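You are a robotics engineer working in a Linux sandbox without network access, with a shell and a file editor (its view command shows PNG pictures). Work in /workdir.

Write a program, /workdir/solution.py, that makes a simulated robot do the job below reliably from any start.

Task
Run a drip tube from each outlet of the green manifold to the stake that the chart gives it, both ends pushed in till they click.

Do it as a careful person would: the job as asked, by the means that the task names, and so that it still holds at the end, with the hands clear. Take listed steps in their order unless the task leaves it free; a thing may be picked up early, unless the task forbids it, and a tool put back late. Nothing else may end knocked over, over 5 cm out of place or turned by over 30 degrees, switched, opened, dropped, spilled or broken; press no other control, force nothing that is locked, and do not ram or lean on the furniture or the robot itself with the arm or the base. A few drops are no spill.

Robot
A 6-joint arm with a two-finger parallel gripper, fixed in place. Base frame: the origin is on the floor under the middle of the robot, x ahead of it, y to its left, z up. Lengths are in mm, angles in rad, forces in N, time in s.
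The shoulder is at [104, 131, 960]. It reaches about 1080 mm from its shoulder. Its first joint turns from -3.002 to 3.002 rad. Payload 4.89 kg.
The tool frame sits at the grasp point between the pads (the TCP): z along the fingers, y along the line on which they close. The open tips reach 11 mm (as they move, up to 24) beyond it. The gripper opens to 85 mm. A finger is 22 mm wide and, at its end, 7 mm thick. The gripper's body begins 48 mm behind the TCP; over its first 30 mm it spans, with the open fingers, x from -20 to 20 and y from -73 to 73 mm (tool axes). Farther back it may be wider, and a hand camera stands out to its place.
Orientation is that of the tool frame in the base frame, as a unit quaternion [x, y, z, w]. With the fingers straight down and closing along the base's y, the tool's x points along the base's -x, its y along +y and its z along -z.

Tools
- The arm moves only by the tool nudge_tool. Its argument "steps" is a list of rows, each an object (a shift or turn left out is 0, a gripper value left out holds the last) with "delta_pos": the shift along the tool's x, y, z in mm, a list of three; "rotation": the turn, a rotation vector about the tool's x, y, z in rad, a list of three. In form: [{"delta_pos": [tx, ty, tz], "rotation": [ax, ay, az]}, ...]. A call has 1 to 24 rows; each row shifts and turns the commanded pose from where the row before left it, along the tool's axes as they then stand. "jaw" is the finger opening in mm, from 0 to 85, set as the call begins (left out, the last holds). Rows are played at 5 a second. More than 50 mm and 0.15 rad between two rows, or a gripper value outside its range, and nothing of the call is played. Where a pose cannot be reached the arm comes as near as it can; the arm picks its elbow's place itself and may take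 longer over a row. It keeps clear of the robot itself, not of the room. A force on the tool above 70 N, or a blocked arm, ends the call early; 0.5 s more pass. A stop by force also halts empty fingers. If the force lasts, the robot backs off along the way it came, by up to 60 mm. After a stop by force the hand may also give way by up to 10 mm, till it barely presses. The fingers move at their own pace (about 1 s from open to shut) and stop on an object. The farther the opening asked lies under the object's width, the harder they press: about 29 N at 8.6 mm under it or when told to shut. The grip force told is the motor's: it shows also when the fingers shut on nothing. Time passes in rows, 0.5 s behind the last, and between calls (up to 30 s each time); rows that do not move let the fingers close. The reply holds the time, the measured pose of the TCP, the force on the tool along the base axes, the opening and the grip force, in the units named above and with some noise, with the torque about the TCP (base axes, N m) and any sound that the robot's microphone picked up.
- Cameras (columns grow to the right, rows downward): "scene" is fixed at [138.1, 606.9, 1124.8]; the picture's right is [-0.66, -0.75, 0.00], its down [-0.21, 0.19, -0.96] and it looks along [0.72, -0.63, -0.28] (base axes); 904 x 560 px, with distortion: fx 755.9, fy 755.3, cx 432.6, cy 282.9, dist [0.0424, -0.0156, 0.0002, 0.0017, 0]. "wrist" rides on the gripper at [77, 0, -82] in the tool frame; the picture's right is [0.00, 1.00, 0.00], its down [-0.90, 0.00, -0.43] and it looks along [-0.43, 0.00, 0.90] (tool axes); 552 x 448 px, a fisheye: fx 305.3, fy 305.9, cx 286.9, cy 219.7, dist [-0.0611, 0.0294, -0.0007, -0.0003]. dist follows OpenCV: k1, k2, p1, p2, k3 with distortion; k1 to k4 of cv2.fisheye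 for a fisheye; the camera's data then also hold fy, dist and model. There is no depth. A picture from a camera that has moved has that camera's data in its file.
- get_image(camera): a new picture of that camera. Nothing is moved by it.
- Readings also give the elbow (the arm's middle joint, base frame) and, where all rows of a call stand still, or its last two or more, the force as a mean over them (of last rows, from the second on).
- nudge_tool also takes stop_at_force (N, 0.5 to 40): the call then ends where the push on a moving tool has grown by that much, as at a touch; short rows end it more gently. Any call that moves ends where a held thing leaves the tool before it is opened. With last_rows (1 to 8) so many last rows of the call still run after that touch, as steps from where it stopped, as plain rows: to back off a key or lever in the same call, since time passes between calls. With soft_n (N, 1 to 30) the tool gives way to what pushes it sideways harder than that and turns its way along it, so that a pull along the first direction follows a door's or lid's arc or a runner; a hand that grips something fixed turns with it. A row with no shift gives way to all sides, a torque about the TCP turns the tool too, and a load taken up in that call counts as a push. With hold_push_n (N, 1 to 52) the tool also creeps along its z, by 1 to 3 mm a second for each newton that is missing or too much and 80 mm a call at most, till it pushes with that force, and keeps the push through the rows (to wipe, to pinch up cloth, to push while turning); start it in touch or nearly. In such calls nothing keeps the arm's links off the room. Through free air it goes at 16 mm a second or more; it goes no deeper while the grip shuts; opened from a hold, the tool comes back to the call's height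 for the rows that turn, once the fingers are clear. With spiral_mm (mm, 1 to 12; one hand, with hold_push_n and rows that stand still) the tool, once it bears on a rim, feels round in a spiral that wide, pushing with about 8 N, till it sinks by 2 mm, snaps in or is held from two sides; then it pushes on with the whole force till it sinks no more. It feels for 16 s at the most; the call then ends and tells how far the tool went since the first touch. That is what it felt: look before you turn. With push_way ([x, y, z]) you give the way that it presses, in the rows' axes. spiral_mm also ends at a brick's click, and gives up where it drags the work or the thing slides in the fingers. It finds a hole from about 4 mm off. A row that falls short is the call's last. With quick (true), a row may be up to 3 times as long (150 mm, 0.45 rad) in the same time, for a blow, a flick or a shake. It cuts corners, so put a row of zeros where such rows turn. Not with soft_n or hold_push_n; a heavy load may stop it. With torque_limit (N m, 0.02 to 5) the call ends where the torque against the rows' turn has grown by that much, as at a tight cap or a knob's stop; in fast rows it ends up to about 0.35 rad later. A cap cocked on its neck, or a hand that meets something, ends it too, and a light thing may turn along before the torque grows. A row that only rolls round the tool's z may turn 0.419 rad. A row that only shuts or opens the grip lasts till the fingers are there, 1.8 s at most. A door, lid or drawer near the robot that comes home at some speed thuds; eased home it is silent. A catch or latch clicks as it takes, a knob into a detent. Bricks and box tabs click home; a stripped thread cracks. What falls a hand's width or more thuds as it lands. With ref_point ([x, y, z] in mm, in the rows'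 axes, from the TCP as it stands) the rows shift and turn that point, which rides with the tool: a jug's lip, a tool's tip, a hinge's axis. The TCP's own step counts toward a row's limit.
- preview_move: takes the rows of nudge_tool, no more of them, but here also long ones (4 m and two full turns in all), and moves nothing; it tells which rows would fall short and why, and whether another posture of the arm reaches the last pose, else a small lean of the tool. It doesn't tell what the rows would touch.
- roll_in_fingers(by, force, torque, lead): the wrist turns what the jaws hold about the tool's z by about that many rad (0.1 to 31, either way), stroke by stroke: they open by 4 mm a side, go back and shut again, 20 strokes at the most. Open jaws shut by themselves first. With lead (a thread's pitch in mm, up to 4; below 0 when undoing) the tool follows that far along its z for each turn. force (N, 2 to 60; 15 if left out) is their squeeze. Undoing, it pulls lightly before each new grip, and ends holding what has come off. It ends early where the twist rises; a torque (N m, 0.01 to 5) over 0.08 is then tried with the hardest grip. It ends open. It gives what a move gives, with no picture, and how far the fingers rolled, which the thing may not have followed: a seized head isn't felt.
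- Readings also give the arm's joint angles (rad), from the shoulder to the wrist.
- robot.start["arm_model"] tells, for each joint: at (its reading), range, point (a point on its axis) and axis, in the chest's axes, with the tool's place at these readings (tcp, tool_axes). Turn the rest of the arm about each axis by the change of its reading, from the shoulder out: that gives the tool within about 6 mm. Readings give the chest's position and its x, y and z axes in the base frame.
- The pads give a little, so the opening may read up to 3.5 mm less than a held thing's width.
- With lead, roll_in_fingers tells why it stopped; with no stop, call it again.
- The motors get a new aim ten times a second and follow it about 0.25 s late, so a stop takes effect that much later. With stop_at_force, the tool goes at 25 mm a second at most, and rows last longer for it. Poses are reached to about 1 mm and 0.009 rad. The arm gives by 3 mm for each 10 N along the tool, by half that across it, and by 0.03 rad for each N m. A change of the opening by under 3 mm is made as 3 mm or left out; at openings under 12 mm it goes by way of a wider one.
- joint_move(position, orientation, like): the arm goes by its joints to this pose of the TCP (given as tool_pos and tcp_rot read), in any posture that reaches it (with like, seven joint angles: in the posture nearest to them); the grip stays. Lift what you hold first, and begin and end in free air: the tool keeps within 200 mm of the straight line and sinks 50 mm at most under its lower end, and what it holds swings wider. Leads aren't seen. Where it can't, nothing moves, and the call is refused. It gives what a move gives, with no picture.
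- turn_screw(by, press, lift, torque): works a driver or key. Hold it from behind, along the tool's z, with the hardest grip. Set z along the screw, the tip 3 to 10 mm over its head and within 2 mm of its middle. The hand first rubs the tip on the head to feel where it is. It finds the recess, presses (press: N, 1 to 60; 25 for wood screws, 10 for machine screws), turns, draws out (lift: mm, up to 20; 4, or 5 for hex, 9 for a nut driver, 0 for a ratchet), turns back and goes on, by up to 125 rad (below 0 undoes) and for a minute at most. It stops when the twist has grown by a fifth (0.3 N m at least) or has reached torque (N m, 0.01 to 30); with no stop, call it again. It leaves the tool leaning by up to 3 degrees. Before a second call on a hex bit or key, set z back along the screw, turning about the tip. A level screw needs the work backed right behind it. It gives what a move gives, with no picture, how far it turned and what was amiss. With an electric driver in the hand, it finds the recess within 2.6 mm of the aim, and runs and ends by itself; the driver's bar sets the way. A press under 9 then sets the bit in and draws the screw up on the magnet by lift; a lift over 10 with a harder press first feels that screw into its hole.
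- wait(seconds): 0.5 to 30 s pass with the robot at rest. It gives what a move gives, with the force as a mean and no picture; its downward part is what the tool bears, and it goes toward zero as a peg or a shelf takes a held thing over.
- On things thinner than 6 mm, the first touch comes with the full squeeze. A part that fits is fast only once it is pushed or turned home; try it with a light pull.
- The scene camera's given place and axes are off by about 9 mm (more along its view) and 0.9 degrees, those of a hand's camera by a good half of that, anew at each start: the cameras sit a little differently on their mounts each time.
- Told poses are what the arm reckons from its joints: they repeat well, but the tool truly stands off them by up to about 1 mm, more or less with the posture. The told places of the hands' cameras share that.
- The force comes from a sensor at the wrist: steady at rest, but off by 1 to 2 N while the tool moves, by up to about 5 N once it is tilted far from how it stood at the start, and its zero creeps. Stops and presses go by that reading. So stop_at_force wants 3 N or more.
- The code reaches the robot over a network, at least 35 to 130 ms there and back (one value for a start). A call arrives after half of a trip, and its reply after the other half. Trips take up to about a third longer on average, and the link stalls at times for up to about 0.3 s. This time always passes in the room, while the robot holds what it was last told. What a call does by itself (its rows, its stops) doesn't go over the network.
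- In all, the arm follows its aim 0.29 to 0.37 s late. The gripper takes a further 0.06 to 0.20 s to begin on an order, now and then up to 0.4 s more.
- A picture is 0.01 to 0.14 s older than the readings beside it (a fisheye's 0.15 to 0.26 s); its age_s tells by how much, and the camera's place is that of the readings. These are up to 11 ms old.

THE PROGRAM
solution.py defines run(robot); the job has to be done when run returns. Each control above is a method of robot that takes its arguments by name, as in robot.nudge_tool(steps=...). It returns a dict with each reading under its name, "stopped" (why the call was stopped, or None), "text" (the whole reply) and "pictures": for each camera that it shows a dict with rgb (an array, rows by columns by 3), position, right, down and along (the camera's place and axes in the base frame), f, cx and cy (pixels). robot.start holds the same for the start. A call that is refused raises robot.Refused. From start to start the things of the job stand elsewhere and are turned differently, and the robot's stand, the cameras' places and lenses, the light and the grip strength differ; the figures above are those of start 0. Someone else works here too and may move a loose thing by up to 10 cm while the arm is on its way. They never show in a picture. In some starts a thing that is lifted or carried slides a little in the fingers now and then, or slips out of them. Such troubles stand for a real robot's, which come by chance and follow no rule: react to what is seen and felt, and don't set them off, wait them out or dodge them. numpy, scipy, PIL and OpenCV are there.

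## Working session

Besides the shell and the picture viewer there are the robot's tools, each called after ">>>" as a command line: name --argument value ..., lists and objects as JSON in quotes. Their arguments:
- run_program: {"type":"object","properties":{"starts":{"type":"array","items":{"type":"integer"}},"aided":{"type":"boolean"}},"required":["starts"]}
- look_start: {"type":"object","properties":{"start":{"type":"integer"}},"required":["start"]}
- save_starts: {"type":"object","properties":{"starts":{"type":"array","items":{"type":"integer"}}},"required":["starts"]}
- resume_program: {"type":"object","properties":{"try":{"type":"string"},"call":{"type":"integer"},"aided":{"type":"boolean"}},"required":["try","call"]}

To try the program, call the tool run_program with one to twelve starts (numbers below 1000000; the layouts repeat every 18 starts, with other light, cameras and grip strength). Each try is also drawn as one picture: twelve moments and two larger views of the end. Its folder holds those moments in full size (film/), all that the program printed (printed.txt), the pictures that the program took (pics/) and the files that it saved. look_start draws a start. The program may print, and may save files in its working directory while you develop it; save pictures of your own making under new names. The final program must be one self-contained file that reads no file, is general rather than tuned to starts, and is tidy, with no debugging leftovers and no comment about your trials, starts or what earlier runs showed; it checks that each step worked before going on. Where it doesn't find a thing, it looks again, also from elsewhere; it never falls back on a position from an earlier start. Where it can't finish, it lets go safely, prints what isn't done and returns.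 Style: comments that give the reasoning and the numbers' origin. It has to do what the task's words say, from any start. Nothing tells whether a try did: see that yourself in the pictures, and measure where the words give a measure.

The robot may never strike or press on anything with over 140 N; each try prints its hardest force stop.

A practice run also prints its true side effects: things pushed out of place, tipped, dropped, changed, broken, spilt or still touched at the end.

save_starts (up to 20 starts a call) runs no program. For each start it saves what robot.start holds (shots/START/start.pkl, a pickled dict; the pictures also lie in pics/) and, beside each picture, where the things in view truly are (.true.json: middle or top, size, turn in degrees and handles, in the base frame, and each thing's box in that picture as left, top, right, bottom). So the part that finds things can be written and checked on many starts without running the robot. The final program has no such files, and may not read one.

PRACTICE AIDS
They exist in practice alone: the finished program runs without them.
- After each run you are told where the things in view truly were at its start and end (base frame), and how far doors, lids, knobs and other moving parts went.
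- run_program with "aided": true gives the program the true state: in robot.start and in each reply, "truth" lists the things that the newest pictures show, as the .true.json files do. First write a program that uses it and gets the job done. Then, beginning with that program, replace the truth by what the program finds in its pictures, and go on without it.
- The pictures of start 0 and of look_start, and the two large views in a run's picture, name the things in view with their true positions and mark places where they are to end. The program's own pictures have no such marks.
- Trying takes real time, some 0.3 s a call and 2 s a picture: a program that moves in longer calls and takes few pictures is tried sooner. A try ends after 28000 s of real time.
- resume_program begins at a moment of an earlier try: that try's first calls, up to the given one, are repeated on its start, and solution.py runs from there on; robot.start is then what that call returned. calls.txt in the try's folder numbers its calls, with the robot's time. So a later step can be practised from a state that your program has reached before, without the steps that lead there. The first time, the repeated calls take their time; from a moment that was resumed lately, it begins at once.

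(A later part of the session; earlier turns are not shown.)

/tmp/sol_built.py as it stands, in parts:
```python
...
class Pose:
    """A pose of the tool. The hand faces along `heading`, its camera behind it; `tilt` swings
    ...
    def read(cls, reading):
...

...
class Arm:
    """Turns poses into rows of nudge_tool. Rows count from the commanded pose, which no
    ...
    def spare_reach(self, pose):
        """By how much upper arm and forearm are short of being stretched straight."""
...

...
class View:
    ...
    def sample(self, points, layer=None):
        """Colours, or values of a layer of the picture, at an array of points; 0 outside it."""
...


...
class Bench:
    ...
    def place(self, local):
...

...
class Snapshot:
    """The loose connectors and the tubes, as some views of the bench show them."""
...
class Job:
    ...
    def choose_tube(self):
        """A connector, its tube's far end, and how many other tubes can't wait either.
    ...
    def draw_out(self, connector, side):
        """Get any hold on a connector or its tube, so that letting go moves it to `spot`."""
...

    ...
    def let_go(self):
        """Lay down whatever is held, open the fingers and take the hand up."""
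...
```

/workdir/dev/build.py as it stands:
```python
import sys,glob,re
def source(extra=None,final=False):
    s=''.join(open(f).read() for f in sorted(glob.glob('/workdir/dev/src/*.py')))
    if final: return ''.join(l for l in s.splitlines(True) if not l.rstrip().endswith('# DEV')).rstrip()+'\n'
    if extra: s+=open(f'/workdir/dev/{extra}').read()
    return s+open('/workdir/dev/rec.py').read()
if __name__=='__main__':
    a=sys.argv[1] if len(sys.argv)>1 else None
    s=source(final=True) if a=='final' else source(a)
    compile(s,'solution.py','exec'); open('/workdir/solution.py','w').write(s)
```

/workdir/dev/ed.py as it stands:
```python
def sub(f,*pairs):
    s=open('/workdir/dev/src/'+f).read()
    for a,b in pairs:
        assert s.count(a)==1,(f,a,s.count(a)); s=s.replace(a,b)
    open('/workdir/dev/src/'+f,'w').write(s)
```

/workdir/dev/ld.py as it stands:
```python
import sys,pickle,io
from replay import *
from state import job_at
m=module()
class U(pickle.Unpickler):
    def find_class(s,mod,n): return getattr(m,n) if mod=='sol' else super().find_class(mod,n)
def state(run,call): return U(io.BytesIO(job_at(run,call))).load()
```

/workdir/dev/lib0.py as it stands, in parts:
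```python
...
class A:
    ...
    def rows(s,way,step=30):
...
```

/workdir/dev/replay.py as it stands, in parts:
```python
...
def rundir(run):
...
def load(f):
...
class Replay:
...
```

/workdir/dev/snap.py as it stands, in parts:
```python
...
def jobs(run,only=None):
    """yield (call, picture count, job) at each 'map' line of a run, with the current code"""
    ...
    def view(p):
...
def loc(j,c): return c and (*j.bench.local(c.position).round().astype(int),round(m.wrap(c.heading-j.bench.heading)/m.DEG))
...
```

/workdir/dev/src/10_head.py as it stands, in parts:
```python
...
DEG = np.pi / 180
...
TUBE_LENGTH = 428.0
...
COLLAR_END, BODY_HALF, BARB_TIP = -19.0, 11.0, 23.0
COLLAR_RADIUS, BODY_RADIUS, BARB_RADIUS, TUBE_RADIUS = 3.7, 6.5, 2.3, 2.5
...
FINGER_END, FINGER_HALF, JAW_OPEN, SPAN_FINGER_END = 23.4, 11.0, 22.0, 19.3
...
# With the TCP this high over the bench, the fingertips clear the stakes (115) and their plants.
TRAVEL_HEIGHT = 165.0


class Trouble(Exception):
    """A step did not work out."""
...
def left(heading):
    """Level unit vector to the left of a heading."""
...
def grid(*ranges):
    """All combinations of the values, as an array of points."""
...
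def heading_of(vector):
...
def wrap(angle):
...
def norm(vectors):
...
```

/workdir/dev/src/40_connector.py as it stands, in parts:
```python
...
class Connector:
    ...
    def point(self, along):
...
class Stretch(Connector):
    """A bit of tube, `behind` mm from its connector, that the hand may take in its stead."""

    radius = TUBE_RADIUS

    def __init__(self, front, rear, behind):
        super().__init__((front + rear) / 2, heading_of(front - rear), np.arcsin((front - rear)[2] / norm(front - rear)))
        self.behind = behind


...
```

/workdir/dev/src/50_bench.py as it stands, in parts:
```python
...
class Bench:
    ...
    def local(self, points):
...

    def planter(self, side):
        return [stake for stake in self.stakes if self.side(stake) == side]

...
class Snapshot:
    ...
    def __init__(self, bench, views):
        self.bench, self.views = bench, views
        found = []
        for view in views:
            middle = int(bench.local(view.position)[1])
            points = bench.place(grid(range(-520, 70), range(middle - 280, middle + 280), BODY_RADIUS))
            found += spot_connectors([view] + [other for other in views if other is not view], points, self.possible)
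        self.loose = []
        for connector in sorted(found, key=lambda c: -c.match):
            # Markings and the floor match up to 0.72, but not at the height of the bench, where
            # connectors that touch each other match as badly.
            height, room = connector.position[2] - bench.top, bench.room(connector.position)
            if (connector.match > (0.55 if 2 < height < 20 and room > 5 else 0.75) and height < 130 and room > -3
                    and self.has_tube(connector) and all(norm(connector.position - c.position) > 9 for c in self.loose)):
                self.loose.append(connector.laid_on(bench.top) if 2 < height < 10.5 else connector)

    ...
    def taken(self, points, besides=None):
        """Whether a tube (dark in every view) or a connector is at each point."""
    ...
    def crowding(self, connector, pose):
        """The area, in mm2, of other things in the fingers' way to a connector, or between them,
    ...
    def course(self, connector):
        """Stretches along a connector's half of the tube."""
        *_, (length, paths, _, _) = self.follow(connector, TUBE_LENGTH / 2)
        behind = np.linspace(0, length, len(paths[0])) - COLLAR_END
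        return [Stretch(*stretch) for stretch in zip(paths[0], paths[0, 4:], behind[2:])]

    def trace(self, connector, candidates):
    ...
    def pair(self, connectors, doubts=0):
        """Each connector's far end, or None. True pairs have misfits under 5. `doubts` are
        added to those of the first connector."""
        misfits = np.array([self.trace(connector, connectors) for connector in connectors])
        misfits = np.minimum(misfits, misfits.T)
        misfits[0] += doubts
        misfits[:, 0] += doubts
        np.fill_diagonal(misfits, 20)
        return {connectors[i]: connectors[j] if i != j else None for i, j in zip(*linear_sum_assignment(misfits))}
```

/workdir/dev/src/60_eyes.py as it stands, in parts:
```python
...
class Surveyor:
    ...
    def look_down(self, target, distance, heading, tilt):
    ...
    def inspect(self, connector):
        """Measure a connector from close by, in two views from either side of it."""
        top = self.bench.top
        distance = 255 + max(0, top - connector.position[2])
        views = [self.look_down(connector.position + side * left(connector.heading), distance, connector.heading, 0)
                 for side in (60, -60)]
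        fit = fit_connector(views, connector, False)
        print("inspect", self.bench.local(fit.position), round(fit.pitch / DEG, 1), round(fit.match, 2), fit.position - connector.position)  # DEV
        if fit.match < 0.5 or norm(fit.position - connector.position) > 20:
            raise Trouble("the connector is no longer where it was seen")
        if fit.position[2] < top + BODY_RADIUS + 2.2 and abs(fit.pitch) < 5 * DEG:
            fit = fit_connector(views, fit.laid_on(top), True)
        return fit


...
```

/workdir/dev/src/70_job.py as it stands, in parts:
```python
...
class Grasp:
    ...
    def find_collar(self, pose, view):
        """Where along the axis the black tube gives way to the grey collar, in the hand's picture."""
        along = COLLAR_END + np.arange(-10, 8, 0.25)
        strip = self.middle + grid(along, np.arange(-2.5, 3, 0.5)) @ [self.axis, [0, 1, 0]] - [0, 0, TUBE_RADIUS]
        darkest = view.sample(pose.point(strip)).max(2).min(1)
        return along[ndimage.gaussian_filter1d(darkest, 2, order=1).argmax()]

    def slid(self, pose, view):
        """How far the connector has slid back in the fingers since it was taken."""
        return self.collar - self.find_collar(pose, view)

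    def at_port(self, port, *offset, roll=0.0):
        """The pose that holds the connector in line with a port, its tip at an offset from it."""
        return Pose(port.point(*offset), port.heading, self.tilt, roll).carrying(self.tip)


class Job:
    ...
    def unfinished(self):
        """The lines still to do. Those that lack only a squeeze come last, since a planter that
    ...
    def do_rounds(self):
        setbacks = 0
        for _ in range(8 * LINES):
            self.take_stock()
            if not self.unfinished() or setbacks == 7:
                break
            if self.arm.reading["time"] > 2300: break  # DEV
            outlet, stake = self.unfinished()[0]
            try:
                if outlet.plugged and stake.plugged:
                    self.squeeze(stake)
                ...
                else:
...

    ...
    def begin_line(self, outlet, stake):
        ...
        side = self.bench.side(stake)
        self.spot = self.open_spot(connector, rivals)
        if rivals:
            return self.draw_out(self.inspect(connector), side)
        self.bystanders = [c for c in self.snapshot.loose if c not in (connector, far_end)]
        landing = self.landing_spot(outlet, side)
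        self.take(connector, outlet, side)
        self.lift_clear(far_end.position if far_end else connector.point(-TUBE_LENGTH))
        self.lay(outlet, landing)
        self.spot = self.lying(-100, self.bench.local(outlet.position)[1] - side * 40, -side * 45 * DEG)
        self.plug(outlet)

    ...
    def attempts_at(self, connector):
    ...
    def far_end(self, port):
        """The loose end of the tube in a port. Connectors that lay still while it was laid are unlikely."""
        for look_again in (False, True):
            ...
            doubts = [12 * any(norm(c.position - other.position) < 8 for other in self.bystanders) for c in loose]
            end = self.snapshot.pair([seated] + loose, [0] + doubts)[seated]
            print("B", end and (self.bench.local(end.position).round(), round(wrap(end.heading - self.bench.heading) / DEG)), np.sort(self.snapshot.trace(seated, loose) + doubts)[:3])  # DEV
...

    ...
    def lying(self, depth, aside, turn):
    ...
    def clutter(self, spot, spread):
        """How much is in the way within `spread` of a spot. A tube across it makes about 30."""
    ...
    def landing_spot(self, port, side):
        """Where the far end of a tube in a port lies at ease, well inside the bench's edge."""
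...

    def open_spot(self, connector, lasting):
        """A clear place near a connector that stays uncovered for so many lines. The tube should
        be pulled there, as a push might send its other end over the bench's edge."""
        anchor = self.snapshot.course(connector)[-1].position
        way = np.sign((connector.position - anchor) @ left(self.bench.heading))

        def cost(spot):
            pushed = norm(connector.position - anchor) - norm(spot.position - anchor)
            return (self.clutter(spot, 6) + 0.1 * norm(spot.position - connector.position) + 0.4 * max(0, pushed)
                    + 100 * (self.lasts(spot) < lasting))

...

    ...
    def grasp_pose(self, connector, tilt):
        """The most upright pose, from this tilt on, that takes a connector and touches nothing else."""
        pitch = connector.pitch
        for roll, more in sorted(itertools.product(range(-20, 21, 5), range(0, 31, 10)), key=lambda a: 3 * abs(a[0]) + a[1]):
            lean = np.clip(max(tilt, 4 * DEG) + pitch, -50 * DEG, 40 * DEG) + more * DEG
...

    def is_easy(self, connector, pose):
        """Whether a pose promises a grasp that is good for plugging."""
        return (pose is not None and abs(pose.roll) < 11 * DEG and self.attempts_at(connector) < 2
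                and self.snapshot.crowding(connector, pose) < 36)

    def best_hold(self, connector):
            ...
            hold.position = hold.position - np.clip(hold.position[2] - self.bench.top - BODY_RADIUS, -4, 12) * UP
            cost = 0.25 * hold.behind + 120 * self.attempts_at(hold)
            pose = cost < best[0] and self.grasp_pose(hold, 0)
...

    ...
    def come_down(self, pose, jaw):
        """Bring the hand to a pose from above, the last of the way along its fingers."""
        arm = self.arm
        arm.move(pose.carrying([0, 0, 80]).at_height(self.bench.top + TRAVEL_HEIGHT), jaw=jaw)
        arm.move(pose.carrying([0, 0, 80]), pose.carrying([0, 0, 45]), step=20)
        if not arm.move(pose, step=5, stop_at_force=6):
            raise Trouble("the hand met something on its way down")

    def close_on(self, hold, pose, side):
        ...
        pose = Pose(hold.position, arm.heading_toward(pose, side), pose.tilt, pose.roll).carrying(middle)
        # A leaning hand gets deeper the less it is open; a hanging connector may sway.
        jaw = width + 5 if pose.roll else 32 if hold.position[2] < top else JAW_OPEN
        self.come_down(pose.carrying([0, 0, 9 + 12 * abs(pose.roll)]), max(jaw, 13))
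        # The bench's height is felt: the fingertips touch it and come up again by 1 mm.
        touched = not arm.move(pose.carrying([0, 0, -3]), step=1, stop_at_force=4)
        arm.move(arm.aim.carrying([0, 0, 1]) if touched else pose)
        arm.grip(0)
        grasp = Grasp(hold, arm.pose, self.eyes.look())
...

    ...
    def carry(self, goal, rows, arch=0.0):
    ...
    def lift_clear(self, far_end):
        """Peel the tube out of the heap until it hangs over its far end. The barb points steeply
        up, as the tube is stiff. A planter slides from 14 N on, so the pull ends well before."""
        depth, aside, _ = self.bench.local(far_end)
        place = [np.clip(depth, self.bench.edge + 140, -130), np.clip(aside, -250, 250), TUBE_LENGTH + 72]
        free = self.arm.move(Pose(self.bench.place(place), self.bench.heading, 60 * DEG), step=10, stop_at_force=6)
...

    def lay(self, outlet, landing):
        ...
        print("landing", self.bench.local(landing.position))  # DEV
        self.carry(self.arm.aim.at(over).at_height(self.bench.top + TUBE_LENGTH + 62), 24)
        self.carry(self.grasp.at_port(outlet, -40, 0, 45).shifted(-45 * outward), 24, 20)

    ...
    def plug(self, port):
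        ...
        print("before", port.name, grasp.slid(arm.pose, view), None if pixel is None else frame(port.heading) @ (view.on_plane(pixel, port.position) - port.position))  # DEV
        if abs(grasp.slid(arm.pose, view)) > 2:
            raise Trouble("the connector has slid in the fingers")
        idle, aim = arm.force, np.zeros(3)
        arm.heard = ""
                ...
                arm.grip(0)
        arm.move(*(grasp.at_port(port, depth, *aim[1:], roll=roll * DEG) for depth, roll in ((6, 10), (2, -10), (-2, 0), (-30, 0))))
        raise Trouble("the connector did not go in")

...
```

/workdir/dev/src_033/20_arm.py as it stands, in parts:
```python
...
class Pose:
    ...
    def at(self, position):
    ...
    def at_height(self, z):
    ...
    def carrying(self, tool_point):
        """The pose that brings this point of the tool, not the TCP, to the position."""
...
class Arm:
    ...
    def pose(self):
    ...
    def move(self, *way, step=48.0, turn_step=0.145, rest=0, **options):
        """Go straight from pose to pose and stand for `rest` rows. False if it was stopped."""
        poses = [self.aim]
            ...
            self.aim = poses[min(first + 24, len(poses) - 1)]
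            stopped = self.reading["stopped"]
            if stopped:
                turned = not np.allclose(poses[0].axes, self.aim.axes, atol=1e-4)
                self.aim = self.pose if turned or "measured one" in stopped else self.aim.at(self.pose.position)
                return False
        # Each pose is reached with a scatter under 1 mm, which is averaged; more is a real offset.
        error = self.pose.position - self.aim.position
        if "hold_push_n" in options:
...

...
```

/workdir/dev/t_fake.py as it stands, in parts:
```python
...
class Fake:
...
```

View /tmp/o.png

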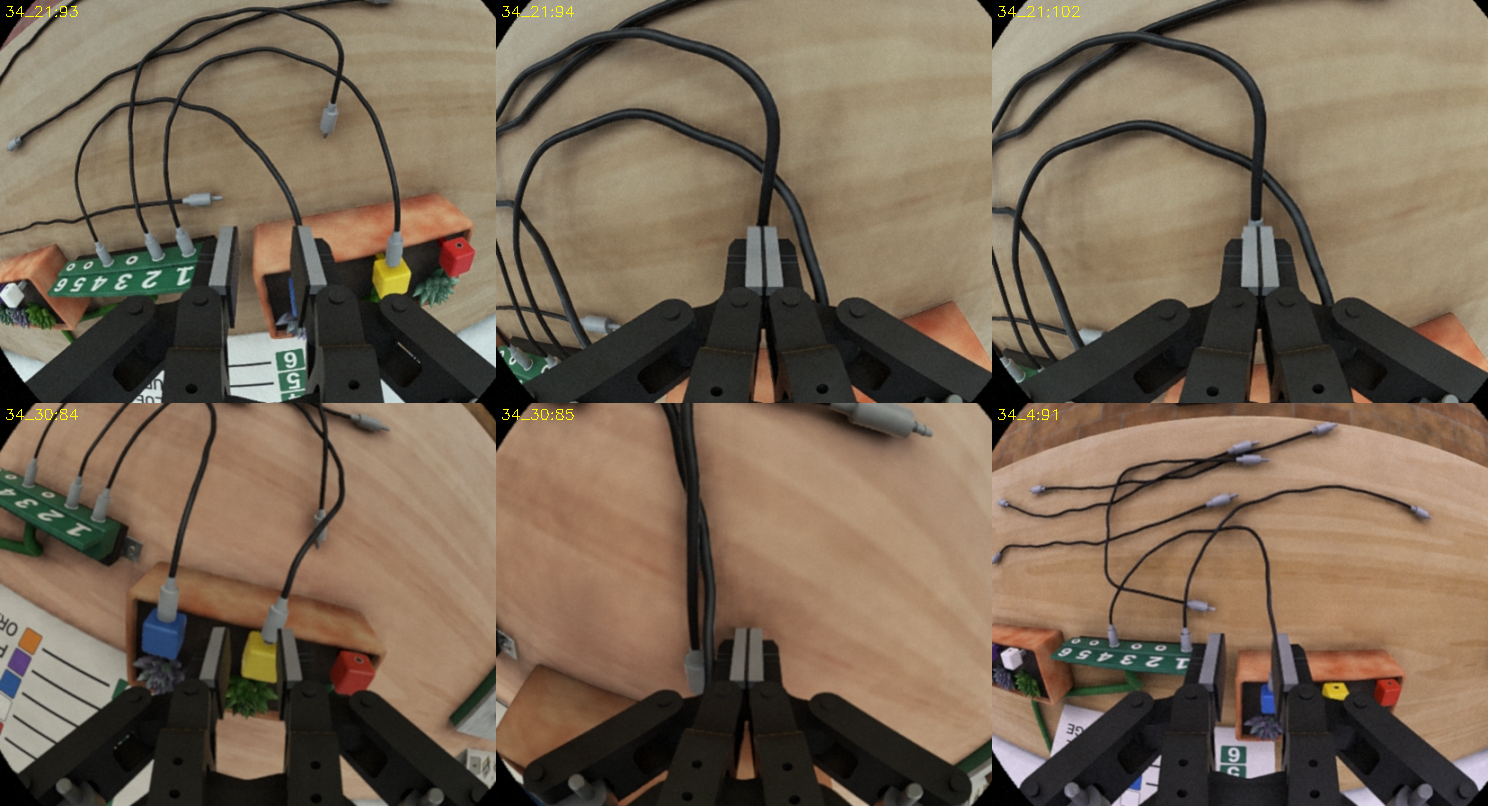

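```bash
cd /workdir/dev && cp -r src src_034 && grep -l slipped /workdir/runs/*/printed.txt /workdir/runs/*/out.txt 2>/dev/null; python3 - <<'E'
from ed import sub
sub('20_arm.py',
('''        """Go straight from pose to pose and stand for `rest` rows. False if it was stopped."""''',
 '''        """Go straight from pose to pose and stand for `rest` rows. False if stopped or out of reach."""'''),
('''            stopped = self.reading["stopped"]
            if stopped:
                turned = not np.allclose(poses[0].axes, self.aim.axes, atol=1e-4)
                self.aim = self.pose if turned or "measured one" in stopped else self.aim.at(self.pose.position)
                return False
''','''            stopped = self.reading["stopped"]
            astray = "out of reach" in self.reading["text"] or not np.allclose(self.pose.axes, self.aim.axes, atol=0.1)
            if stopped or astray:
                turned = astray or "measured one" in stopped or not np.allclose(poses[0].axes, self.aim.axes, atol=1e-4)
                self.aim = self.pose if turned else self.aim.at(self.pose.position)
                return False
'''))
sub('40_connector.py',
('''    """A bit of tube, `behind` mm from its connector, that the hand may take in its stead."""
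''','''    """A bit of tube that the hand may take instead of the connector, which is `behind` mm
    ahead of it; below 0, the stretch is faced the other way."""
'''))
sub('50_bench.py',
('''    def planter(self, side):
''','''    def points_back(self, heading):
        """Whether the hand would have to turn nearly right round to face that way."""
        return abs(wrap(heading - self.heading)) > 125 * DEG

    def supports(self, position):
        return self.local(position)[0] > self.edge

    def planter(self, side):
'''),
('''        self.loose = []
        for connector''','''        self.loose = []
        seated = [port.point(-BODY_HALF - 3) for port in bench.outlets + bench.stakes if port.plugged]
        found = [connector for connector in found if all(norm(connector.position - place) > 16 for place in seated)]
        for connector'''),
('''        """Stretches along a connector's half of the tube."""''','''        """Stretches along a connector's half of the tube, each faced so that it suits the hand."""'''),
('''        behind = np.linspace(0, length, len(paths[0])) - COLLAR_END
        return [Stretch(*stretch) for stretch in zip(paths[0], paths[0, 4:], behind[2:])]
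''','''        distances = np.linspace(0, length, len(paths[0])) - COLLAR_END
        return [Stretch(far, near, -behind) if self.bench.points_back(heading_of(near - far)) else Stretch(near, far, behind)
                for near, far, behind in zip(paths[0], paths[0, 4:], distances[2:])]
'''),
('''        """Each connector's far end, or None. True pairs have misfits under 5. `doubts` are
        added to those of the first connector."""''','''        """Each connector's far end, or None. True pairs have misfits under 5, and staying single
        counts as 20. `doubts` are added to the misfits of the first connector."""'''),
('''        misfits[0] += doubts
        misfits[:, 0] += doubts
        np.fill_diagonal(misfits, 20)
''','''        np.fill_diagonal(misfits, 20)
        misfits[0] += doubts
        misfits[:, 0] += doubts
'''))
sub('60_eyes.py',
('''        top = self.bench.top
        distance = 255 + max(0, top - connector.position[2])
        views = [self.look_down(connector.position + side * left(connector.heading), distance, connector.heading, 0)
                 for side in (60, -60)]
''','''        top, heading = self.bench.top, connector.heading + np.pi * self.bench.points_back(connector.heading)
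        distance = 255 + max(0, top - connector.position[2])
        views = [self.look_down(connector.position + side * left(heading), distance, heading, 0) for side in (60, -60)]
'''))
sub('70_job.py',
('''        """Where along the axis the black tube gives way to the grey collar, in the hand's picture."""
        along = COLLAR_END + np.arange(-10, 8, 0.25)
        strip = self.middle + grid(along, np.arange(-2.5, 3, 0.5)) @ [self.axis, [0, 1, 0]] - [0, 0, TUBE_RADIUS]
        darkest = view.sample(pose.point(strip)).max(2).min(1)
        return along[ndimage.gaussian_filter1d(darkest, 2, order=1).argmax()]

    def slid(self, pose, view):
        """How far the connector has slid back in the fingers since it was taken."""
        return self.collar - self.find_collar(pose, view)
''','''        """Where along the axis the black tube gives way to the grey collar, in the hand's picture.
        There the light grows by a tenth or more from sample to sample; None if a loop hides it."""
        along = COLLAR_END + np.arange(-10, 8, 0.25)
        strip = self.middle + grid(along, np.linspace(-1, 1, 9)) @ [self.axis, [0, 1, 0]] - [0, 0, TUBE_RADIUS]
        blue = view.sample(pose.point(strip))[..., 2].mean(1)
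        rise = ndimage.gaussian_filter1d(blue, 2, order=1)
        return along[rise.argmax()] if rise.max() > 0.08 * blue[rise.argmax()] else None

    def slid(self, pose, view):
        """How far the connector has slid back in the fingers since its collar was first seen."""
        collar = self.find_collar(pose, view)
        self.collar = self.collar or collar
        return self.collar - collar if collar else 0.0
'''),
('''            if not self.unfinished() or setbacks == 7:
                break
            if self.arm.reading["time"] > 2300: break  # DEV
            outlet, stake = self.unfinished()[0]
''','''            lines = self.unfinished()
            if setbacks >= 7:
                lines = [line for line in lines if all(port.plugged for port in line)]
            if not lines or setbacks == 9:
                break
            if self.arm.reading["time"] > 2500: break  # DEV
            outlet, stake = lines[0]
'''),
('''        self.spot = self.open_spot(connector, rivals)
''','''        self.spot = self.open_spot(connector.position, self.snapshot.course(connector)[-1].position, rivals)
'''),
('''        self.spot = self.lying(-100, self.bench.local(outlet.position)[1] - side * 40, -side * 45 * DEG)
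''','''        self.spot = fallback
'''),
('''        landing = self.landing_spot(outlet, side)
''','''        landing = self.landing_spot(outlet, side)
        fallback = self.open_spot(landing.point(-TUBE_LENGTH), landing.position, 0)
'''),
('''pair([seated] + loose, [0] + doubts)''','''pair([seated] + loose, [7] + doubts)'''),
('''    def open_spot(self, connector, lasting):
        """A clear place near a connector that stays uncovered for so many lines. The tube should
        be pulled there, as a push might send its other end over the bench's edge."""
        anchor = self.snapshot.course(connector)[-1].position
        way = np.sign((connector.position - anchor) @ left(self.bench.heading))

        def cost(spot):
            pushed = norm(connector.position - anchor) - norm(spot.position - anchor)
            return (self.clutter(spot, 6) + 0.1 * norm(spot.position - connector.position) + 0.4 * max(0, pushed)
''','''    def open_spot(self, end, anchor, lasting):
        """A clear place near a tube's end that stays uncovered for so many lines. The tube should
        be pulled there, away from `anchor`, as a push might send its other end over the bench's edge."""
        way = np.sign((end - anchor) @ left(self.bench.heading))

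        def cost(spot):
            pushed = norm(end - anchor) - norm(spot.position - anchor)
            return (self.clutter(spot, 6) + 0.1 * norm(spot.position - end) + 0.4 * max(0, pushed)
'''),
('''        """Whether a pose promises a grasp that is good for plugging."""
        return (pose is not None and abs(pose.roll) < 11 * DEG and self.attempts_at(connector) < 2
                and self.snapshot.crowding(connector, pose) < 36)
''','''        """Whether a pose promises a grasp that is good for plugging. Much tilted, only the pads'
        corners bear, and a connector that the bench doesn't back squirts out under them."""
        return (pose is not None and abs(pose.roll) < 11 * DEG and self.attempts_at(connector) < 2
                and (connector.pitch > -12 * DEG or pose.tilt - connector.pitch < 20 * DEG)
                and self.snapshot.crowding(connector, pose) < 36)
'''),
('''        pitch = connector.pitch
        for roll, more''','''        if not self.bench.supports(connector.position):
            return None
        pitch = connector.pitch
        for roll, more'''),
('''            cost = 0.25 * hold.behind + 120''','''            cost = 0.25 * abs(hold.behind) + 40 * abs(hold.pitch) + 120'''),
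('''        # A leaning hand gets deeper the less it is open; a hanging connector may sway.
        jaw = width + 5 if pose.roll else 32 if hold.position[2] < top else JAW_OPEN
        self.come_down(pose.carrying([0, 0, 9 + 12 * abs(pose.roll)]), max(jaw, 13))
        # The bench's height is felt: the fingertips touch it and come up again by 1 mm.
        touched = not arm.move(pose.carrying([0, 0, -3]), step=1, stop_at_force=4)
        arm.move(arm.aim.carrying([0, 0, 1]) if touched else pose)
''','''        # A leaning hand gets deeper the less it is open.
        self.come_down(pose.carrying([0, 0, 9 + 12 * abs(pose.roll)]), max(width + 5, 13) if pose.roll else JAW_OPEN)
        # The bench's height is felt: the fingertips touch it and come up again by 1 mm.
        arm.move(pose.carrying([0, 0, -3]), step=1, stop_at_force=4)
        touched = bool(arm.reading["stopped"])  # DEV
        arm.move(arm.aim.carrying([0, 0, 1]))
'''),
('''        arm = self.arm
        arm.move(pose.carrying([0, 0, 80]).at_height(self.bench.top + TRAVEL_HEIGHT), jaw=jaw)
        arm.move(pose.carrying([0, 0, 80]), pose.carrying([0, 0, 45]), step=20)
        if not arm.move(pose, step=5, stop_at_force=6):
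            raise Trouble("the hand met something on its way down")
''','''        arm, above = self.arm, pose.carrying([0, 0, 80])
        if not (arm.move(above.at_height(max(above.position[2], self.bench.top + TRAVEL_HEIGHT)), jaw=jaw)
                and arm.move(above, pose.carrying([0, 0, 45]), step=20) and arm.move(pose, step=5, stop_at_force=6)):
            raise Trouble("the hand was stopped on its way down")
'''),
('''np.clip(aside, -250, 250), TUBE_LENGTH + 72]''','''np.clip(aside, -250, 250), HANGING + 100]'''),
('''        """Peel the tube out of the heap until it hangs over its far end. The barb points steeply
        up, as the tube is stiff. A planter slides from 14 N on, so the pull ends well before."""''',
'''        """Peel the tube out of the heap until it hangs over its far end, above the loops. The barb points
        steeply up, as the tube is stiff. A planter slides from 14 N on, so the pull ends well before."""'''),
('''        self.carry(self.arm.aim.at(over).at_height(self.bench.top + TUBE_LENGTH + 62), 24)
''','''        for height, rows in ((HANGING + 100, 24), (HANGING + 5, 10)):
            self.carry(self.arm.aim.at(over).at_height(self.bench.top + height), rows)
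        self.eyes.robot.get_image(camera="scene")  # DEV
'''),
('''        if abs(grasp.slid(arm.pose, view)) > 2:
            raise''','''        if abs(grasp.slid(arm.pose, view)) > 2:
            arm.move(grasp.at_port(port, -17, 0, 80), step=15)
            raise'''),
('''((6, 10), (2, -10), (-2, 0), (-30, 0))))
''','''((6, 10), (2, -10), (-2, 0), (-17, 0))))
        arm.move(grasp.at_port(port, -17, 0, 80), step=15, stop_at_force=6)
'''))
sub('10_head.py',('''TRAVEL_HEIGHT = 165.0
''','''TRAVEL_HEIGHT = 165.0
# A tube that hangs from the fingers ends this far under the TCP.
HANGING = TUBE_LENGTH + 57
'''))
E
cat t_fake.py; cat rec.py
```

```text
/workdir/runs/011_start0/out.txt
/workdir/runs/011_start2/out.txt
/workdir/runs/017_start0/out.txt
/workdir/runs/033_start4/out.txt
# drive the handling code against a trivial kinematic stand-in, to catch slips of the pen
from snap import *
class Fake:
    def __init__(s,j): s.j=j; s.p=j.arm.aim.position.copy(); s.A=j.arm.aim.axes.copy(); s.o=22; s.w=12.8
    def nudge_tool(s,steps,jaw=None,**k):
        assert 0<len(steps)<=24
        for r in steps:
            assert m.norm(r['delta_pos'])<=50 and m.norm(r.get('rotation',[0]))<=.15,r
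            s.p=s.p+s.A@r['delta_pos']; s.A=s.A@m.Rotation.from_rotvec(r.get('rotation',[0,0,0])).as_matrix()
        if jaw is not None: s.o=max(jaw,s.w)
        q=m.Pose.of_axes(s.p,s.A); print('   ',len(steps),s.j.bench.local(q.point([0,0,23.4])).round(),round(m.wrap(q.heading-s.j.bench.heading)/m.DEG),round(q.tilt/m.DEG),round(q.roll/m.DEG),jaw,k.get('stop_at_force'),round(s.j.bench.hand_room(q,s.o)))
        return dict(tool_pos=s.p,tcp_rot=m.Rotation.from_matrix(s.A).as_quat(),opening=s.o,stopped=None,contact_force=[0,0,0])
for run,call,w in (('33_13',45,12.8),('33_0',492,4.2)):
  for c,p,j in jobs(run,lambda k,c,j:c==call):
    f=j.arm.robot=Fake(j); f.w=w; j.eyes.look=lambda *a,**k:j.snapshot.views[0]
    con,far,r=j.choose_tube(); j.spot=j.open_spot(con,r); j.draw_out(con,1); j.let_go()
    if run=='33_13': f.w=0; j.rake(far); j.let_go()

# ---- development wrapper
robot_job = []
_run = run
def run(robot):
    import pickle, builtins, traceback
    if getattr(robot, '__dict__', {}).get('replay'): return _run(robot)
    log = []; out = open('out.txt', 'w'); now=[0,0]
    def strip(r): return {k: (v if k != 'pictures' else {c: {a: b for a, b in p.items() if a != 'rgb'} for c, p in v.items()}) for k, v in r.items()}
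    class R:
        start = robot.start; Refused = robot.Refused
        def __getattr__(s, name):
            def f(**k):
                r = getattr(robot, name)(**k); log.append((name, k, strip(r)))
                now[0]=r.get('time',now[0]); now[1]+=name=='get_image' and k['camera']=='wrist'
                return r
            return f
    def p(*a, **k): builtins.print(f'[c{len(log)} p{now[1]} {now[0]:.0f}s]', *a, file=out, flush=True)
    globals()['print'] = p
    np.set_printoptions(precision=2, suppress=True, linewidth=200, legacy='1.25')
    try: _run(R())
    except Exception: out.write(traceback.format_exc()); builtins.print('EXCEPTION')
    finally:
        pickle.dump((strip(robot.start), log), open('log.pkl', 'wb')); out.close()
```

```bash
cd /workdir/dev && grep -B4 slipped /workdir/runs/033_start4/out.txt | cut -c1-150; python3 - <<'E'
from ld import *
from scipy.spatial.transform import Rotation as Ro
for run in('34_13','34_4','34_30'):
    s,log=pickle.load(open(rundir(run)+'/log.pkl','rb'))
    if run=='34_13': print(log[581][2]['text'][-300:])
    A=Ro.from_quat(s['tcp_rot']); e=[]
    for n,k,r in log[:580]:
        if n!='nudge_tool': continue
        for row in k['steps']: A=A*Ro.from_rotvec(row.get('rotation',[0,0,0]))
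        M=Ro.from_quat(r['tcp_rot'])
        if r['stopped']: A=M
        e.append(np.abs(A.as_matrix()-M.as_matrix()).max())
    print(run,np.percentile(e,[50,99,100]).round(3)*1000)
E
sed -i 's/stopped=None,/stopped=None,text="",/; s/j.open_spot(con,r)/j.open_spot(con.position,j.snapshot.course(con)[-1].position,r)/' t_fake.py t_draw.py
cat > t_edge.py <<'E'
exec(open('t_fake.py').read().split('for run,call')[0])
for c,p,j in jobs('34_13',lambda k,c,j:c==577):
    print([loc(j,x) for x in j.snapshot.loose])
    j.snapshot=m.Snapshot(j.bench,j.snapshot.views+[j.view(q) for q in range(p+1,p+6)]); print([loc(j,x) for x in j.snapshot.loose])
    f=j.arm.robot=Fake(j); f.w=4.2; j.eyes.look=lambda *a,**k:j.snapshot.views[0]
    con,far,r=j.choose_tube(); print([(loc(j,x),x.behind) for x in j.snapshot.course(con)[::3]])
    j.spot=j.open_spot(con.position,j.snapshot.course(con)[-1].position,r); j.draw_out(con,1); j.let_go()
for run in('34_0','34_4','34_9','34_13','34_21','34_28','34_30','34_35'):
    L=open(rundir(run)+'/out.txt').read().split('\n'); c0=int(re.match(r'\[c(\d+)',[l for l in L if '] map' in l][0])[1]); b=state(run,c0)['job']['bench']; arm=m.Arm(Replay(run))
    print(run,b.local(arm.shoulder).round(),b.edge,[round(arm.spare_reach(m.Pose(b.place([-120,a,m.HANGING+100]),b.heading,60*m.DEG))) for a in(470,0,-470)])
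E
python3 t_edge.py 2>&1 | cut -c1-400
```

```text
[c691 p186 1544s] inspect [-107.76  258.49   25.77] -3.5 0.95 [ 0.3  -0.08  0.39]
[c698 p187 1556s] take False 11.9 [ 1.29 -0.   -0.35] tilt 22 roll 0 collar -25.25
[c702 p188 1565s] planter [0.9+0.2j] 0.0
[c704 p189 1568s] before the stake of line 2 0.25 [0.96 0.   0.  ]
[c711 p189 1584s] Setback on the line from outlet 2: the connector slipped out of the fingers.
.1, 1361.9]
out of reach, approached as far as the arm can: row 4 (row 4: the arm would meet the robot's body; short by 32.0 mm and 0.07 rad)
joints allow a turn about the tool's z of: [2.967, -2.967]
chest position: [-0.1, -0.1, 960.0]
chest axes: [[1.0, 0.0, 0.0], [0.0, 1.0, 0.0], [0.0, 0.0, 1.0]]
34_13 [ 4. 13. 17.]
34_4 [ 4. 10. 10.]
34_30 [ 4. 18. 22.]
[]
[(-376, 156, -41, -167)]
A [-376.  156.  -41.] None 519 None wait 0 [0]
[((-349, 163, -20, 18), -35.0), ((-329, 169, -9, 18), -59.0), ((-309, 176, 1, 23), -83.0), ((-289, 184, 11, 23), -107.0), ((-268, 193, 19, 15), -131.0), ((-245, 198, 26, 10), -155.0), ((-222, 199, 30, -5), -179.0), ((-200, 194, 33, -22), -203.0)]
draw 39 -83 [-309.  176.    5.]
    12 [-352.  158.  145.] 23 31 0 22.0 None 169
    6 [-336.  165.   45.] 23 31 0 None None 70
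    9 [-315.  173.    6.] 23 31 0 None 6 31
    12 [-309.  176.   -4.] 23 31 0 None 4 21
    1 [-310.  176.   -3.] 23 31 0 None None 21
    3 [-310.  176.   -3.] 23 31 0 0 None 21
take False 4.2 [ 0.  0. -2.] tilt 4 roll 0 collar None
    2 [-324.  170.   35.] 23 31 0 None 5 59
put down [-230.   -83.     6.5]
    24 [-241.  -50.   34.] -77 7 0 None 5 68
    3 [-230.  -76.   34.] -90 4 0 None 5 69
    9 [-230.  -78.    1.] -90 4 0 None 5 36
    3 [-230.  -78.    1.] -90 4 0 22.0 None 36
    6 [-230.  -72.   81.] -90 4 0 None None 116
    3 [-230.  -72.  142.] -90 4 0 None None 123
34_0 [-852.  -13.  224.] -309 [48, 199, 68]
34_4 [-863.  -50.  226.] -309 [22, 191, 82]
34_9 [-744.  -60.  220.] -310 [81, 272, 157]
34_13 [-744.  -67.  225.] -309 [79, 275, 164]
34_21 [-841.   35.  219.] -308 [80, 205, 46]
34_28 [-733.  -88.  218.] -309 [67, 274, 176]
34_30 [-788.  -50.  224.] -308 [66, 245, 128]
34_35 [-766.   28.  221.] -309 [122, 260, 94]
```

```bash
cd /workdir/dev && python3 - <<'E'
from ed import sub
sub('70_job.py',('''        """The loose end of the tube in a port. Connectors that lay still while it was laid are unlikely."""''',
'''        """The loose end of the tube in a port. It has one, and hardly one that lay still while it was laid."""'''))
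E
python3 build.py && python3 -m pyflakes /workdir/solution.py
```

```text
python3.13: No module named pyflakes
```

>>> run_program --starts '[19,20,24,25,26,29,32,33]'

```text
start 19: the program ran to its end; ended at 2586 s after 1048 calls; force stops 0; side effects: none; picture: runs/035_start19/film.png
truly, at the start (base frame, mm): drip tube middle [589.0, 97.0, 735.0]; tube connector middle [649.0, 301.0, 739.0], turned -38.0 degrees; tube connector middle [648.0, -115.0, 739.0], turned -146.0 degrees; drip tube middle [782.0, 197.0, 735.0]; tube connector middle [701.0, 413.0, 738.0], turned 99.0 degrees; tube connector middle [862.0, -20.0, 738.0], turned -176.0 degrees; drip tube middle [709.0, 58.0, 735.0]; tube connector middle [668.0, 283.0, 738.0], turned 0.0 degrees; tube connector middle [736.0, -169.0, 738.0], turned -168.0 degrees; drip tube middle [764.0, 89.0, 735.0]; tube connector middle [710.0, 312.0, 738.0], turned 47.0 degrees; tube connector middle [781.0, -140.0, 738.0], turned 103.0 degrees; drip tube middle [796.0, -19.0, 735.0]; tube connector middle [778.0, 212.0, 744.0], turned 81.0 degrees; tube connector middle [814.0, -249.0, 738.0], turned 77.0 degrees; drip tube middle [783.0, 65.0, 741.0]
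truly, at the end (base frame, mm): drip tube middle [588.0, 98.0, 735.0]; tube connector middle [638.0, 309.0, 739.0], turned -33.0 degrees; tube connector middle [648.0, -115.0, 739.0], turned -145.0 degrees; drip tube middle [779.0, -85.0, 778.0]; tube connector middle [887.0, 29.0, 772.0], turned 90.0 degrees; tube connector middle [884.0, -185.0, 834.0], turned -86.0 degrees; drip tube middle [768.0, 267.0, 781.0]; tube connector middle [854.0, 419.0, 834.0], turned -67.0 degrees; tube connector middle [875.0, 137.0, 772.0], turned -86.0 degrees; drip tube middle [766.0, 249.0, 772.0]; tube connector middle [871.0, 172.0, 772.0], turned -69.0 degrees; tube connector middle [877.0, 350.0, 834.0], turned 111.0 degrees; drip tube middle [773.0, -20.0, 768.0]; tube connector middle [872.0, -114.0, 833.0], turned 78.0 degrees; tube connector middle [878.0, 101.0, 772.0], turned 104.0 degrees; drip tube middle [783.0, 168.0, 769.0]

start 20: the program ran to its end; ended at 2512 s after 1160 calls; force stops 0; side effects: none; picture: runs/035_start20/film.png
truly, at the start (base frame, mm): drip tube middle [644.0, -141.0, 735.0]; tube connector middle [626.0, 87.0, 737.0], turned -172.0 degrees; tube connector middle [675.0, -370.0, 737.0], turned 3.0 degrees; drip tube middle [631.0, -57.0, 734.0]; tube connector middle [572.0, 162.0, 737.0], turned -168.0 degrees; tube connector middle [619.0, -283.0, 737.0], turned 143.0 degrees; drip tube middle [728.0, -147.0, 735.0]; tube connector middle [669.0, 72.0, 737.0], turned -141.0 degrees; tube connector middle [720.0, -372.0, 737.0], turned -14.0 degrees; drip tube middle [715.0, 21.0, 734.0]; tube connector middle [721.0, 252.0, 737.0], turned 33.0 degrees; tube connector middle [710.0, -210.0, 737.0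], turned 80.0 degrees; drip tube middle [741.0, -35.0, 736.0]; tube connector middle [768.0, 193.0, 737.0], turned 172.0 degrees; tube connector middle [765.0, -259.0, 737.0], turned 16.0 degrees; drip tube middle [761.0, 50.0, 735.0]
truly, at the end (base frame, mm): drip tube middle [732.0, -209.0, 773.0]; tube connector middle [835.0, -309.0, 832.0], turned 93.0 degrees; tube connector middle [838.0, -94.0, 770.0], turned 91.0 degrees; drip tube middle [669.0, -239.0, 744.0]; tube connector middle [603.0, -445.0, 737.0], turned -3.0 degrees; tube connector middle [835.0, -130.0, 770.0], turned 168.0 degrees; drip tube middle [737.0, 149.0, 778.0]; tube connector middle [825.0, 288.0, 832.0], turned -73.0 degrees; tube connector middle [846.0, 14.0, 770.0], turned 102.0 degrees; drip tube middle [726.0, 132.0, 776.0]; tube connector middle [829.0, 217.0, 832.0], turned -81.0 degrees; tube connector middle [848.0, 50.0, 770.0], turned -105.0 degrees; drip tube middle [733.0, -137.0, 766.0]; tube connector middle [820.0, -239.0, 832.0], turned 85.0 degrees; tube connector middle [844.0, -22.0, 770.0], turned 99.0 degrees; drip tube middle [735.0, 48.0, 765.0]

start 24: the program ran to its end; ended at 2521 s after 931 calls; force stops 0; side effects: dl tube0 a on the floor; dl tube0 b on the floor; picture: runs/035_start24/film.png
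truly, at the start (base frame, mm): drip tube middle [430.0, -355.0, 746.0]; tube connector middle [359.0, -145.0, 749.0], turned -149.0 degrees; tube connector middle [393.0, -568.0, 749.0], turned -36.0 degrees; drip tube middle [460.0, -358.0, 746.0]; tube connector middle [459.0, -128.0, 749.0], turned 63.0 degrees; tube connector middle [430.0, -586.0, 749.0], turned 66.0 degrees; drip tube middle [527.0, -433.0, 747.0]; tube connector middle [541.0, -205.0, 749.0], turned 37.0 degrees; tube connector middle [513.0, -645.0, 751.0], turned -35.0 degrees; drip tube middle [515.0, -235.0, 747.0]; tube connector middle [564.0, -11.0, 749.0], turned 168.0 degrees; tube connector middle [481.0, -461.0, 749.0], turned -1.0 degrees; drip tube middle [523.0, -343.0, 747.0]; tube connector middle [517.0, -112.0, 749.0], turned 3.0 degrees; tube connector middle [550.0, -572.0, 749.0], turned -117.0 degrees; drip tube middle [578.0, -270.0, 746.0]
truly, at the end (base frame, mm): drip tube middle [257.0, -678.0, 19.0]; tube connector middle [132.0, -498.0, 21.0], turned -167.0 degrees; drip tube middle [517.0, -156.0, 796.0]; tube connector middle [611.0, -11.0, 844.0], turned -66.0 degrees; tube connector middle [616.0, -298.0, 783.0], turned 93.0 degrees; drip tube middle [492.0, -590.0, 748.0]; tube connector middle [321.0, -518.0, 749.0], turned -85.0 degrees; drip tube middle [516.0, -258.0, 780.0]; tube connector middle [619.0, -370.0, 782.0], turned 89.0 degrees; tube connector middle [620.0, -155.0, 844.0], turned 95.0 degrees; drip tube middle [506.0, -172.0, 786.0]; tube connector middle [618.0, -83.0, 845.0], turned -88.0 degrees; tube connector middle [615.0, -262.0, 783.0], turned -92.0 degrees; drip tube middle [513.0, -427.0, 783.0]; tube connector middle [607.0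, -530.0, 844.0], turned 83.0 degrees; tube connector middle [618.0, -334.0, 783.0], turned -88.0 degrees

start 25: the program ran to its end; ended at 1794 s after 784 calls; force stops 0; side effects: none; picture: runs/035_start25/film.png
truly, at the start (base frame, mm): drip tube middle [621.0, 19.0, 737.0]; tube connector middle [642.0, 247.0, 740.0], turned 144.0 degrees; tube connector middle [642.0, -209.0, 740.0], turned -177.0 degrees; drip tube middle [686.0, 196.0, 737.0]; tube connector middle [624.0, 407.0, 740.0], turned -152.0 degrees; tube connector middle [656.0, -27.0, 740.0], turned 158.0 degrees; drip tube middle [754.0, 81.0, 737.0]; tube connector middle [731.0, 311.0, 740.0], turned 110.0 degrees; tube connector middle [777.0, -149.0, 740.0], turned 124.0 degrees; drip tube middle [745.0, 215.0, 739.0]; tube connector middle [653.0, 424.0, 740.0], turned 26.0 degrees; tube connector middle [794.0, -5.0, 740.0], turned -160.0 degrees; drip tube middle [841.0, 0.0, 737.0]; tube connector middle [845.0, 230.0, 740.0], turned 122.0 degrees; tube connector middle [808.0, -227.0, 740.0], turned 2.0 degrees; drip tube middle [828.0, 196.0, 737.0]
truly, at the end (base frame, mm): drip tube middle [768.0, -26.0, 775.0]; tube connector middle [876.0, 83.0, 773.0], turned 82.0 degrees; tube connector middle [870.0, -124.0, 835.0], turned -88.0 degrees; drip tube middle [767.0, 41.0, 769.0]; tube connector middle [860.0, -53.0, 836.0], turned 96.0 degrees; tube connector middle [875.0, 155.0, 773.0], turned 124.0 degrees; drip tube middle [763.0, 323.0, 778.0]; tube connector middle [871.0, 413.0, 836.0], turned -93.0 degrees; tube connector middle [873.0, 227.0, 773.0], turned 172.0 degrees; drip tube middle [783.0, 346.0, 794.0]; tube connector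 middle [878.0, 485.0, 836.0], turned -101.0 degrees; tube connector middle [874.0, 191.0, 773.0], turned -92.0 degrees; drip tube middle [776.0, -82.0, 787.0]; tube connector middle [881.0, -196.0, 836.0], turned 98.0 degrees; tube connector middle [879.0, 47.0, 774.0], turned 94.0 degrees; drip tube middle [769.0, 236.0, 770.0]

start 26: the program ran to its end; ended at 1697 s after 761 calls; force stops 0; side effects: none; picture: runs/035_start26/film.png
truly, at the start (base frame, mm): drip tube middle [750.0, -10.0, 745.0]; tube connector middle [759.0, 221.0, 748.0], turned 119.0 degrees; tube connector middle [741.0, -241.0, 748.0], turned 157.0 degrees; drip tube middle [631.0, 265.0, 745.0]; tube connector middle [718.0, 475.0, 748.0], turned 153.0 degrees; tube connector middle [615.0, 42.0, 748.0], turned -180.0 degrees; drip tube middle [678.0, -48.0, 745.0]; tube connector middle [667.0, 183.0, 748.0], turned 173.0 degrees; tube connector middle [687.0, -278.0, 748.0], turned 151.0 degrees; drip tube middle [725.0, 196.0, 745.0]; tube connector middle [736.0, 427.0, 748.0], turned 26.0 degrees; tube connector middle [713.0, -34.0, 748.0], turned 74.0 degrees; drip tube middle [765.0, 45.0, 748.0]; tube connector middle [723.0, 271.0, 749.0], turned -34.0 degrees; tube connector middle [767.0, -185.0, 748.0], turned 166.0 degrees; drip tube middle [774.0, 121.0, 745.0]
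truly, at the end (base frame, mm): drip tube middle [697.0, 293.0, 795.0]; tube connector middle [789.0, 437.0, 844.0], turned -79.0 degrees; tube connector middle [803.0, 158.0, 782.0], turned -90.0 degrees; drip tube middle [725.0, -124.0, 797.0]; tube connector middle [837.0, -242.0, 844.0], turned 103.0 degrees; tube connector middle [816.0, 14.0, 782.0], turned 162.0 degrees; drip tube middle [714.0, -76.0, 784.0]; tube connector middle [822.0, -171.0, 844.0], turned 102.0 degrees; tube connector middle [812.0, 50.0, 782.0], turned -172.0 degrees; drip tube middle [708.0, 186.0, 780.0]; tube connector middle [815.0, 296.0, 844.0], turned -78.0 degrees; tube connector middle [809.0, 86.0, 782.0], turned 175.0 degrees; drip tube middle [708.0, -8.0, 778.0]; tube connector middle [806.0, -101.0, 844.0], turned 101.0 degrees; tube connector middle [806.0, 121.0, 782.0], turned 104.0 degrees; drip tube middle [689.0, 276.0, 785.0]

start 29: the program ran to its end; ended at 1660 s after 724 calls; force stops 0; side effects: none; picture: runs/035_start29/film.png
truly, at the start (base frame, mm): drip tube middle [662.0, 103.0, 736.0]; tube connector middle [624.0, 329.0, 739.0], turned -172.0 degrees; tube connector middle [655.0, -126.0, 739.0], turned 11.0 degrees; drip tube middle [699.0, 98.0, 736.0]; tube connector middle [719.0, 327.0, 739.0], turned 11.0 degrees; tube connector middle [676.0, -130.0, 739.0], turned 23.0 degrees; drip tube middle [728.0, -48.0, 736.0]; tube connector middle [731.0, 181.0, 739.0], turned -10.0 degrees; tube connector middle [763.0, -276.0, 739.0], turned -169.0 degrees; drip tube middle [770.0, 101.0, 738.0]; tube connector middle [820.0, 324.0, 740.0], turned -111.0 degrees; tube connector middle [737.0, -121.0, 739.0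], turned 19.0 degrees; drip tube middle [828.0, 38.0, 736.0]; tube connector middle [805.0, 268.0, 739.0], turned 49.0 degrees; tube connector middle [855.0, -191.0, 739.0], turned 119.0 degrees; drip tube middle [830.0, 153.0, 737.0]
truly, at the end (base frame, mm): drip tube middle [783.0, -81.0, 777.0]; tube connector middle [892.0, 31.0, 772.0], turned 84.0 degrees; tube connector middle [886.0, -180.0, 834.0], turned -88.0 degrees; drip tube middle [792.0, -134.0, 789.0]; tube connector middle [897.0, -252.0, 835.0], turned 97.0 degrees; tube connector middle [895.0, -5.0, 773.0], turned -93.0 degrees; drip tube middle [769.0, 269.0, 793.0]; tube connector middle [888.0, 140.0, 773.0], turned -88.0 degrees; tube connector middle [843.0, 415.0, 835.0], turned -84.0 degrees; drip tube middle [756.0, 252.0, 781.0]; tube connector middle [850.0, 343.0, 835.0], turned -82.0 degrees; tube connector middle [887.0, 175.0, 773.0], turned -91.0 degrees; drip tube middle [784.0, -19.0, 768.0]; tube connector middle [890.0, 103.0, 773.0], turned 104.0 degrees; tube connector middle [877.0, -108.0, 834.0], turned 101.0 degrees; drip tube middle [771.0, 166.0, 767.0]

start 32: the program ran to its end; ended at 1353 s after 640 calls; force stops 0; side effects: none; picture: runs/035_start32/film.png
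truly, at the start (base frame, mm): drip tube middle [676.0, -58.0, 734.0]; tube connector middle [683.0, 168.0, 737.0], turned 12.0 degrees; tube connector middle [609.0, -277.0, 737.0], turned 154.0 degrees; drip tube middle [730.0, -8.0, 734.0]; tube connector middle [741.0, 222.0, 737.0], turned 52.0 degrees; tube connector middle [690.0, -235.0, 737.0], turned 161.0 degrees; drip tube middle [745.0, -222.0, 735.0]; tube connector middle [761.0, 9.0, 737.0], turned -44.0 degrees; tube connector middle [728.0, -452.0, 737.0], turned 170.0 degrees; drip tube middle [784.0, -58.0, 735.0]; tube connector middle [807.0, 171.0, 737.0], turned 168.0 degrees; tube connector middle [788.0, -289.0, 737.0], turned 5.0 degrees; drip tube middle [756.0, -121.0, 734.0]; tube connector middle [826.0, 97.0, 737.0], turned 148.0 degrees; tube connector middle [695.0, -342.0, 737.0], turned 153.0 degrees; drip tube middle [838.0, -70.0, 734.0]
truly, at the end (base frame, mm): drip tube middle [749.0, -295.0, 783.0]; tube connector middle [880.0, -193.0, 770.0], turned -90.0 degrees; drip tube middle [756.0, -244.0, 774.0]; tube connector middle [883.0, -157.0, 770.0], turned 55.0 degrees; tube connector middle [842.0, -358.0, 832.0], turned -103.0 degrees; drip tube middle [797.0, 91.0, 784.0]; tube connector middle [900.0, 226.0, 832.0], turned -80.0 degrees; tube connector middle [894.0, -50.0, 770.0], turned 112.0 degrees; drip tube middle [792.0, -11.0, 768.0]; tube connector middle [888.0, -122.0, 770.0], turned 82.0 degrees; tube connector middle [908.0, 82.0, 832.0], turned 95.0 degrees; drip tube middle [789.0, 73.0, 775.0]; tube connector middle [904.0, 154.0, 832.0], turned -80.0 degrees; tube connector middle [898.0, -14.0, 770.0], turned -131.0 degrees; drip tube middle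 [769.0, -177.0, 767.0]; tube connector middle [854.0, -287.0, 832.0], turned 72.0 degrees

start 33: the program ran to its end; ended at 1557 s after 693 calls; force stops 0; side effects: none; picture: runs/035_start33/film.png
truly, at the start (base frame, mm): drip tube middle [664.0, -183.0, 742.0]; tube connector middle [654.0, 47.0, 746.0], turned -126.0 degrees; tube connector middle [661.0, -413.0, 746.0], turned 144.0 degrees; drip tube middle [656.0, -66.0, 744.0]; tube connector middle [740.0, 144.0, 746.0], turned -32.0 degrees; tube connector middle [611.0, -291.0, 746.0], turned 165.0 degrees; drip tube middle [816.0, -205.0, 743.0]; tube connector middle [847.0, 23.0, 746.0], turned 163.0 degrees; tube connector middle [773.0, -429.0, 746.0], turned -28.0 degrees; drip tube middle [742.0, 22.0, 743.0]; tube connector middle [753.0, 249.0, 746.0], turned 5.0 degrees; tube connector middle [697.0, -204.0, 746.0], turned 165.0 degrees; drip tube middle [793.0, -129.0, 743.0]; tube connector middle [836.0, 98.0, 746.0], turned 67.0 degrees; tube connector middle [752.0, -356.0, 746.0], turned 45.0 degrees; drip tube middle [777.0, -54.0, 743.0]
truly, at the end (base frame, mm): drip tube middle [752.0, -222.0, 779.0]; tube connector middle [848.0, -327.0, 841.0], turned 95.0 degrees; tube connector middle [866.0, -120.0, 779.0], turned 95.0 degrees; drip tube middle [756.0, -277.0, 791.0]; tube connector middle [865.0, -156.0, 779.0], turned 87.0 degrees; tube connector middle [854.0, -399.0, 841.0], turned -90.0 degrees; drip tube middle [754.0, -162.0, 775.0]; tube connector middle [842.0, -256.0, 841.0], turned 94.0 degrees; tube connector middle [868.0, -48.0, 779.0], turned 90.0 degrees; drip tube middle [779.0, 147.0, 792.0]; tube connector middle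 [870.0, 24.0, 779.0], turned -86.0 degrees; tube connector middle [883.0, 200.0, 841.0], turned 83.0 degrees; drip tube middle [786.0, 138.0, 795.0]; tube connector middle [895.0, 271.0, 841.0], turned -100.0 degrees; tube connector middle [870.0, -12.0, 779.0], turned 91.0 degrees; drip tube middle [767.0, 38.0, 775.0]
```

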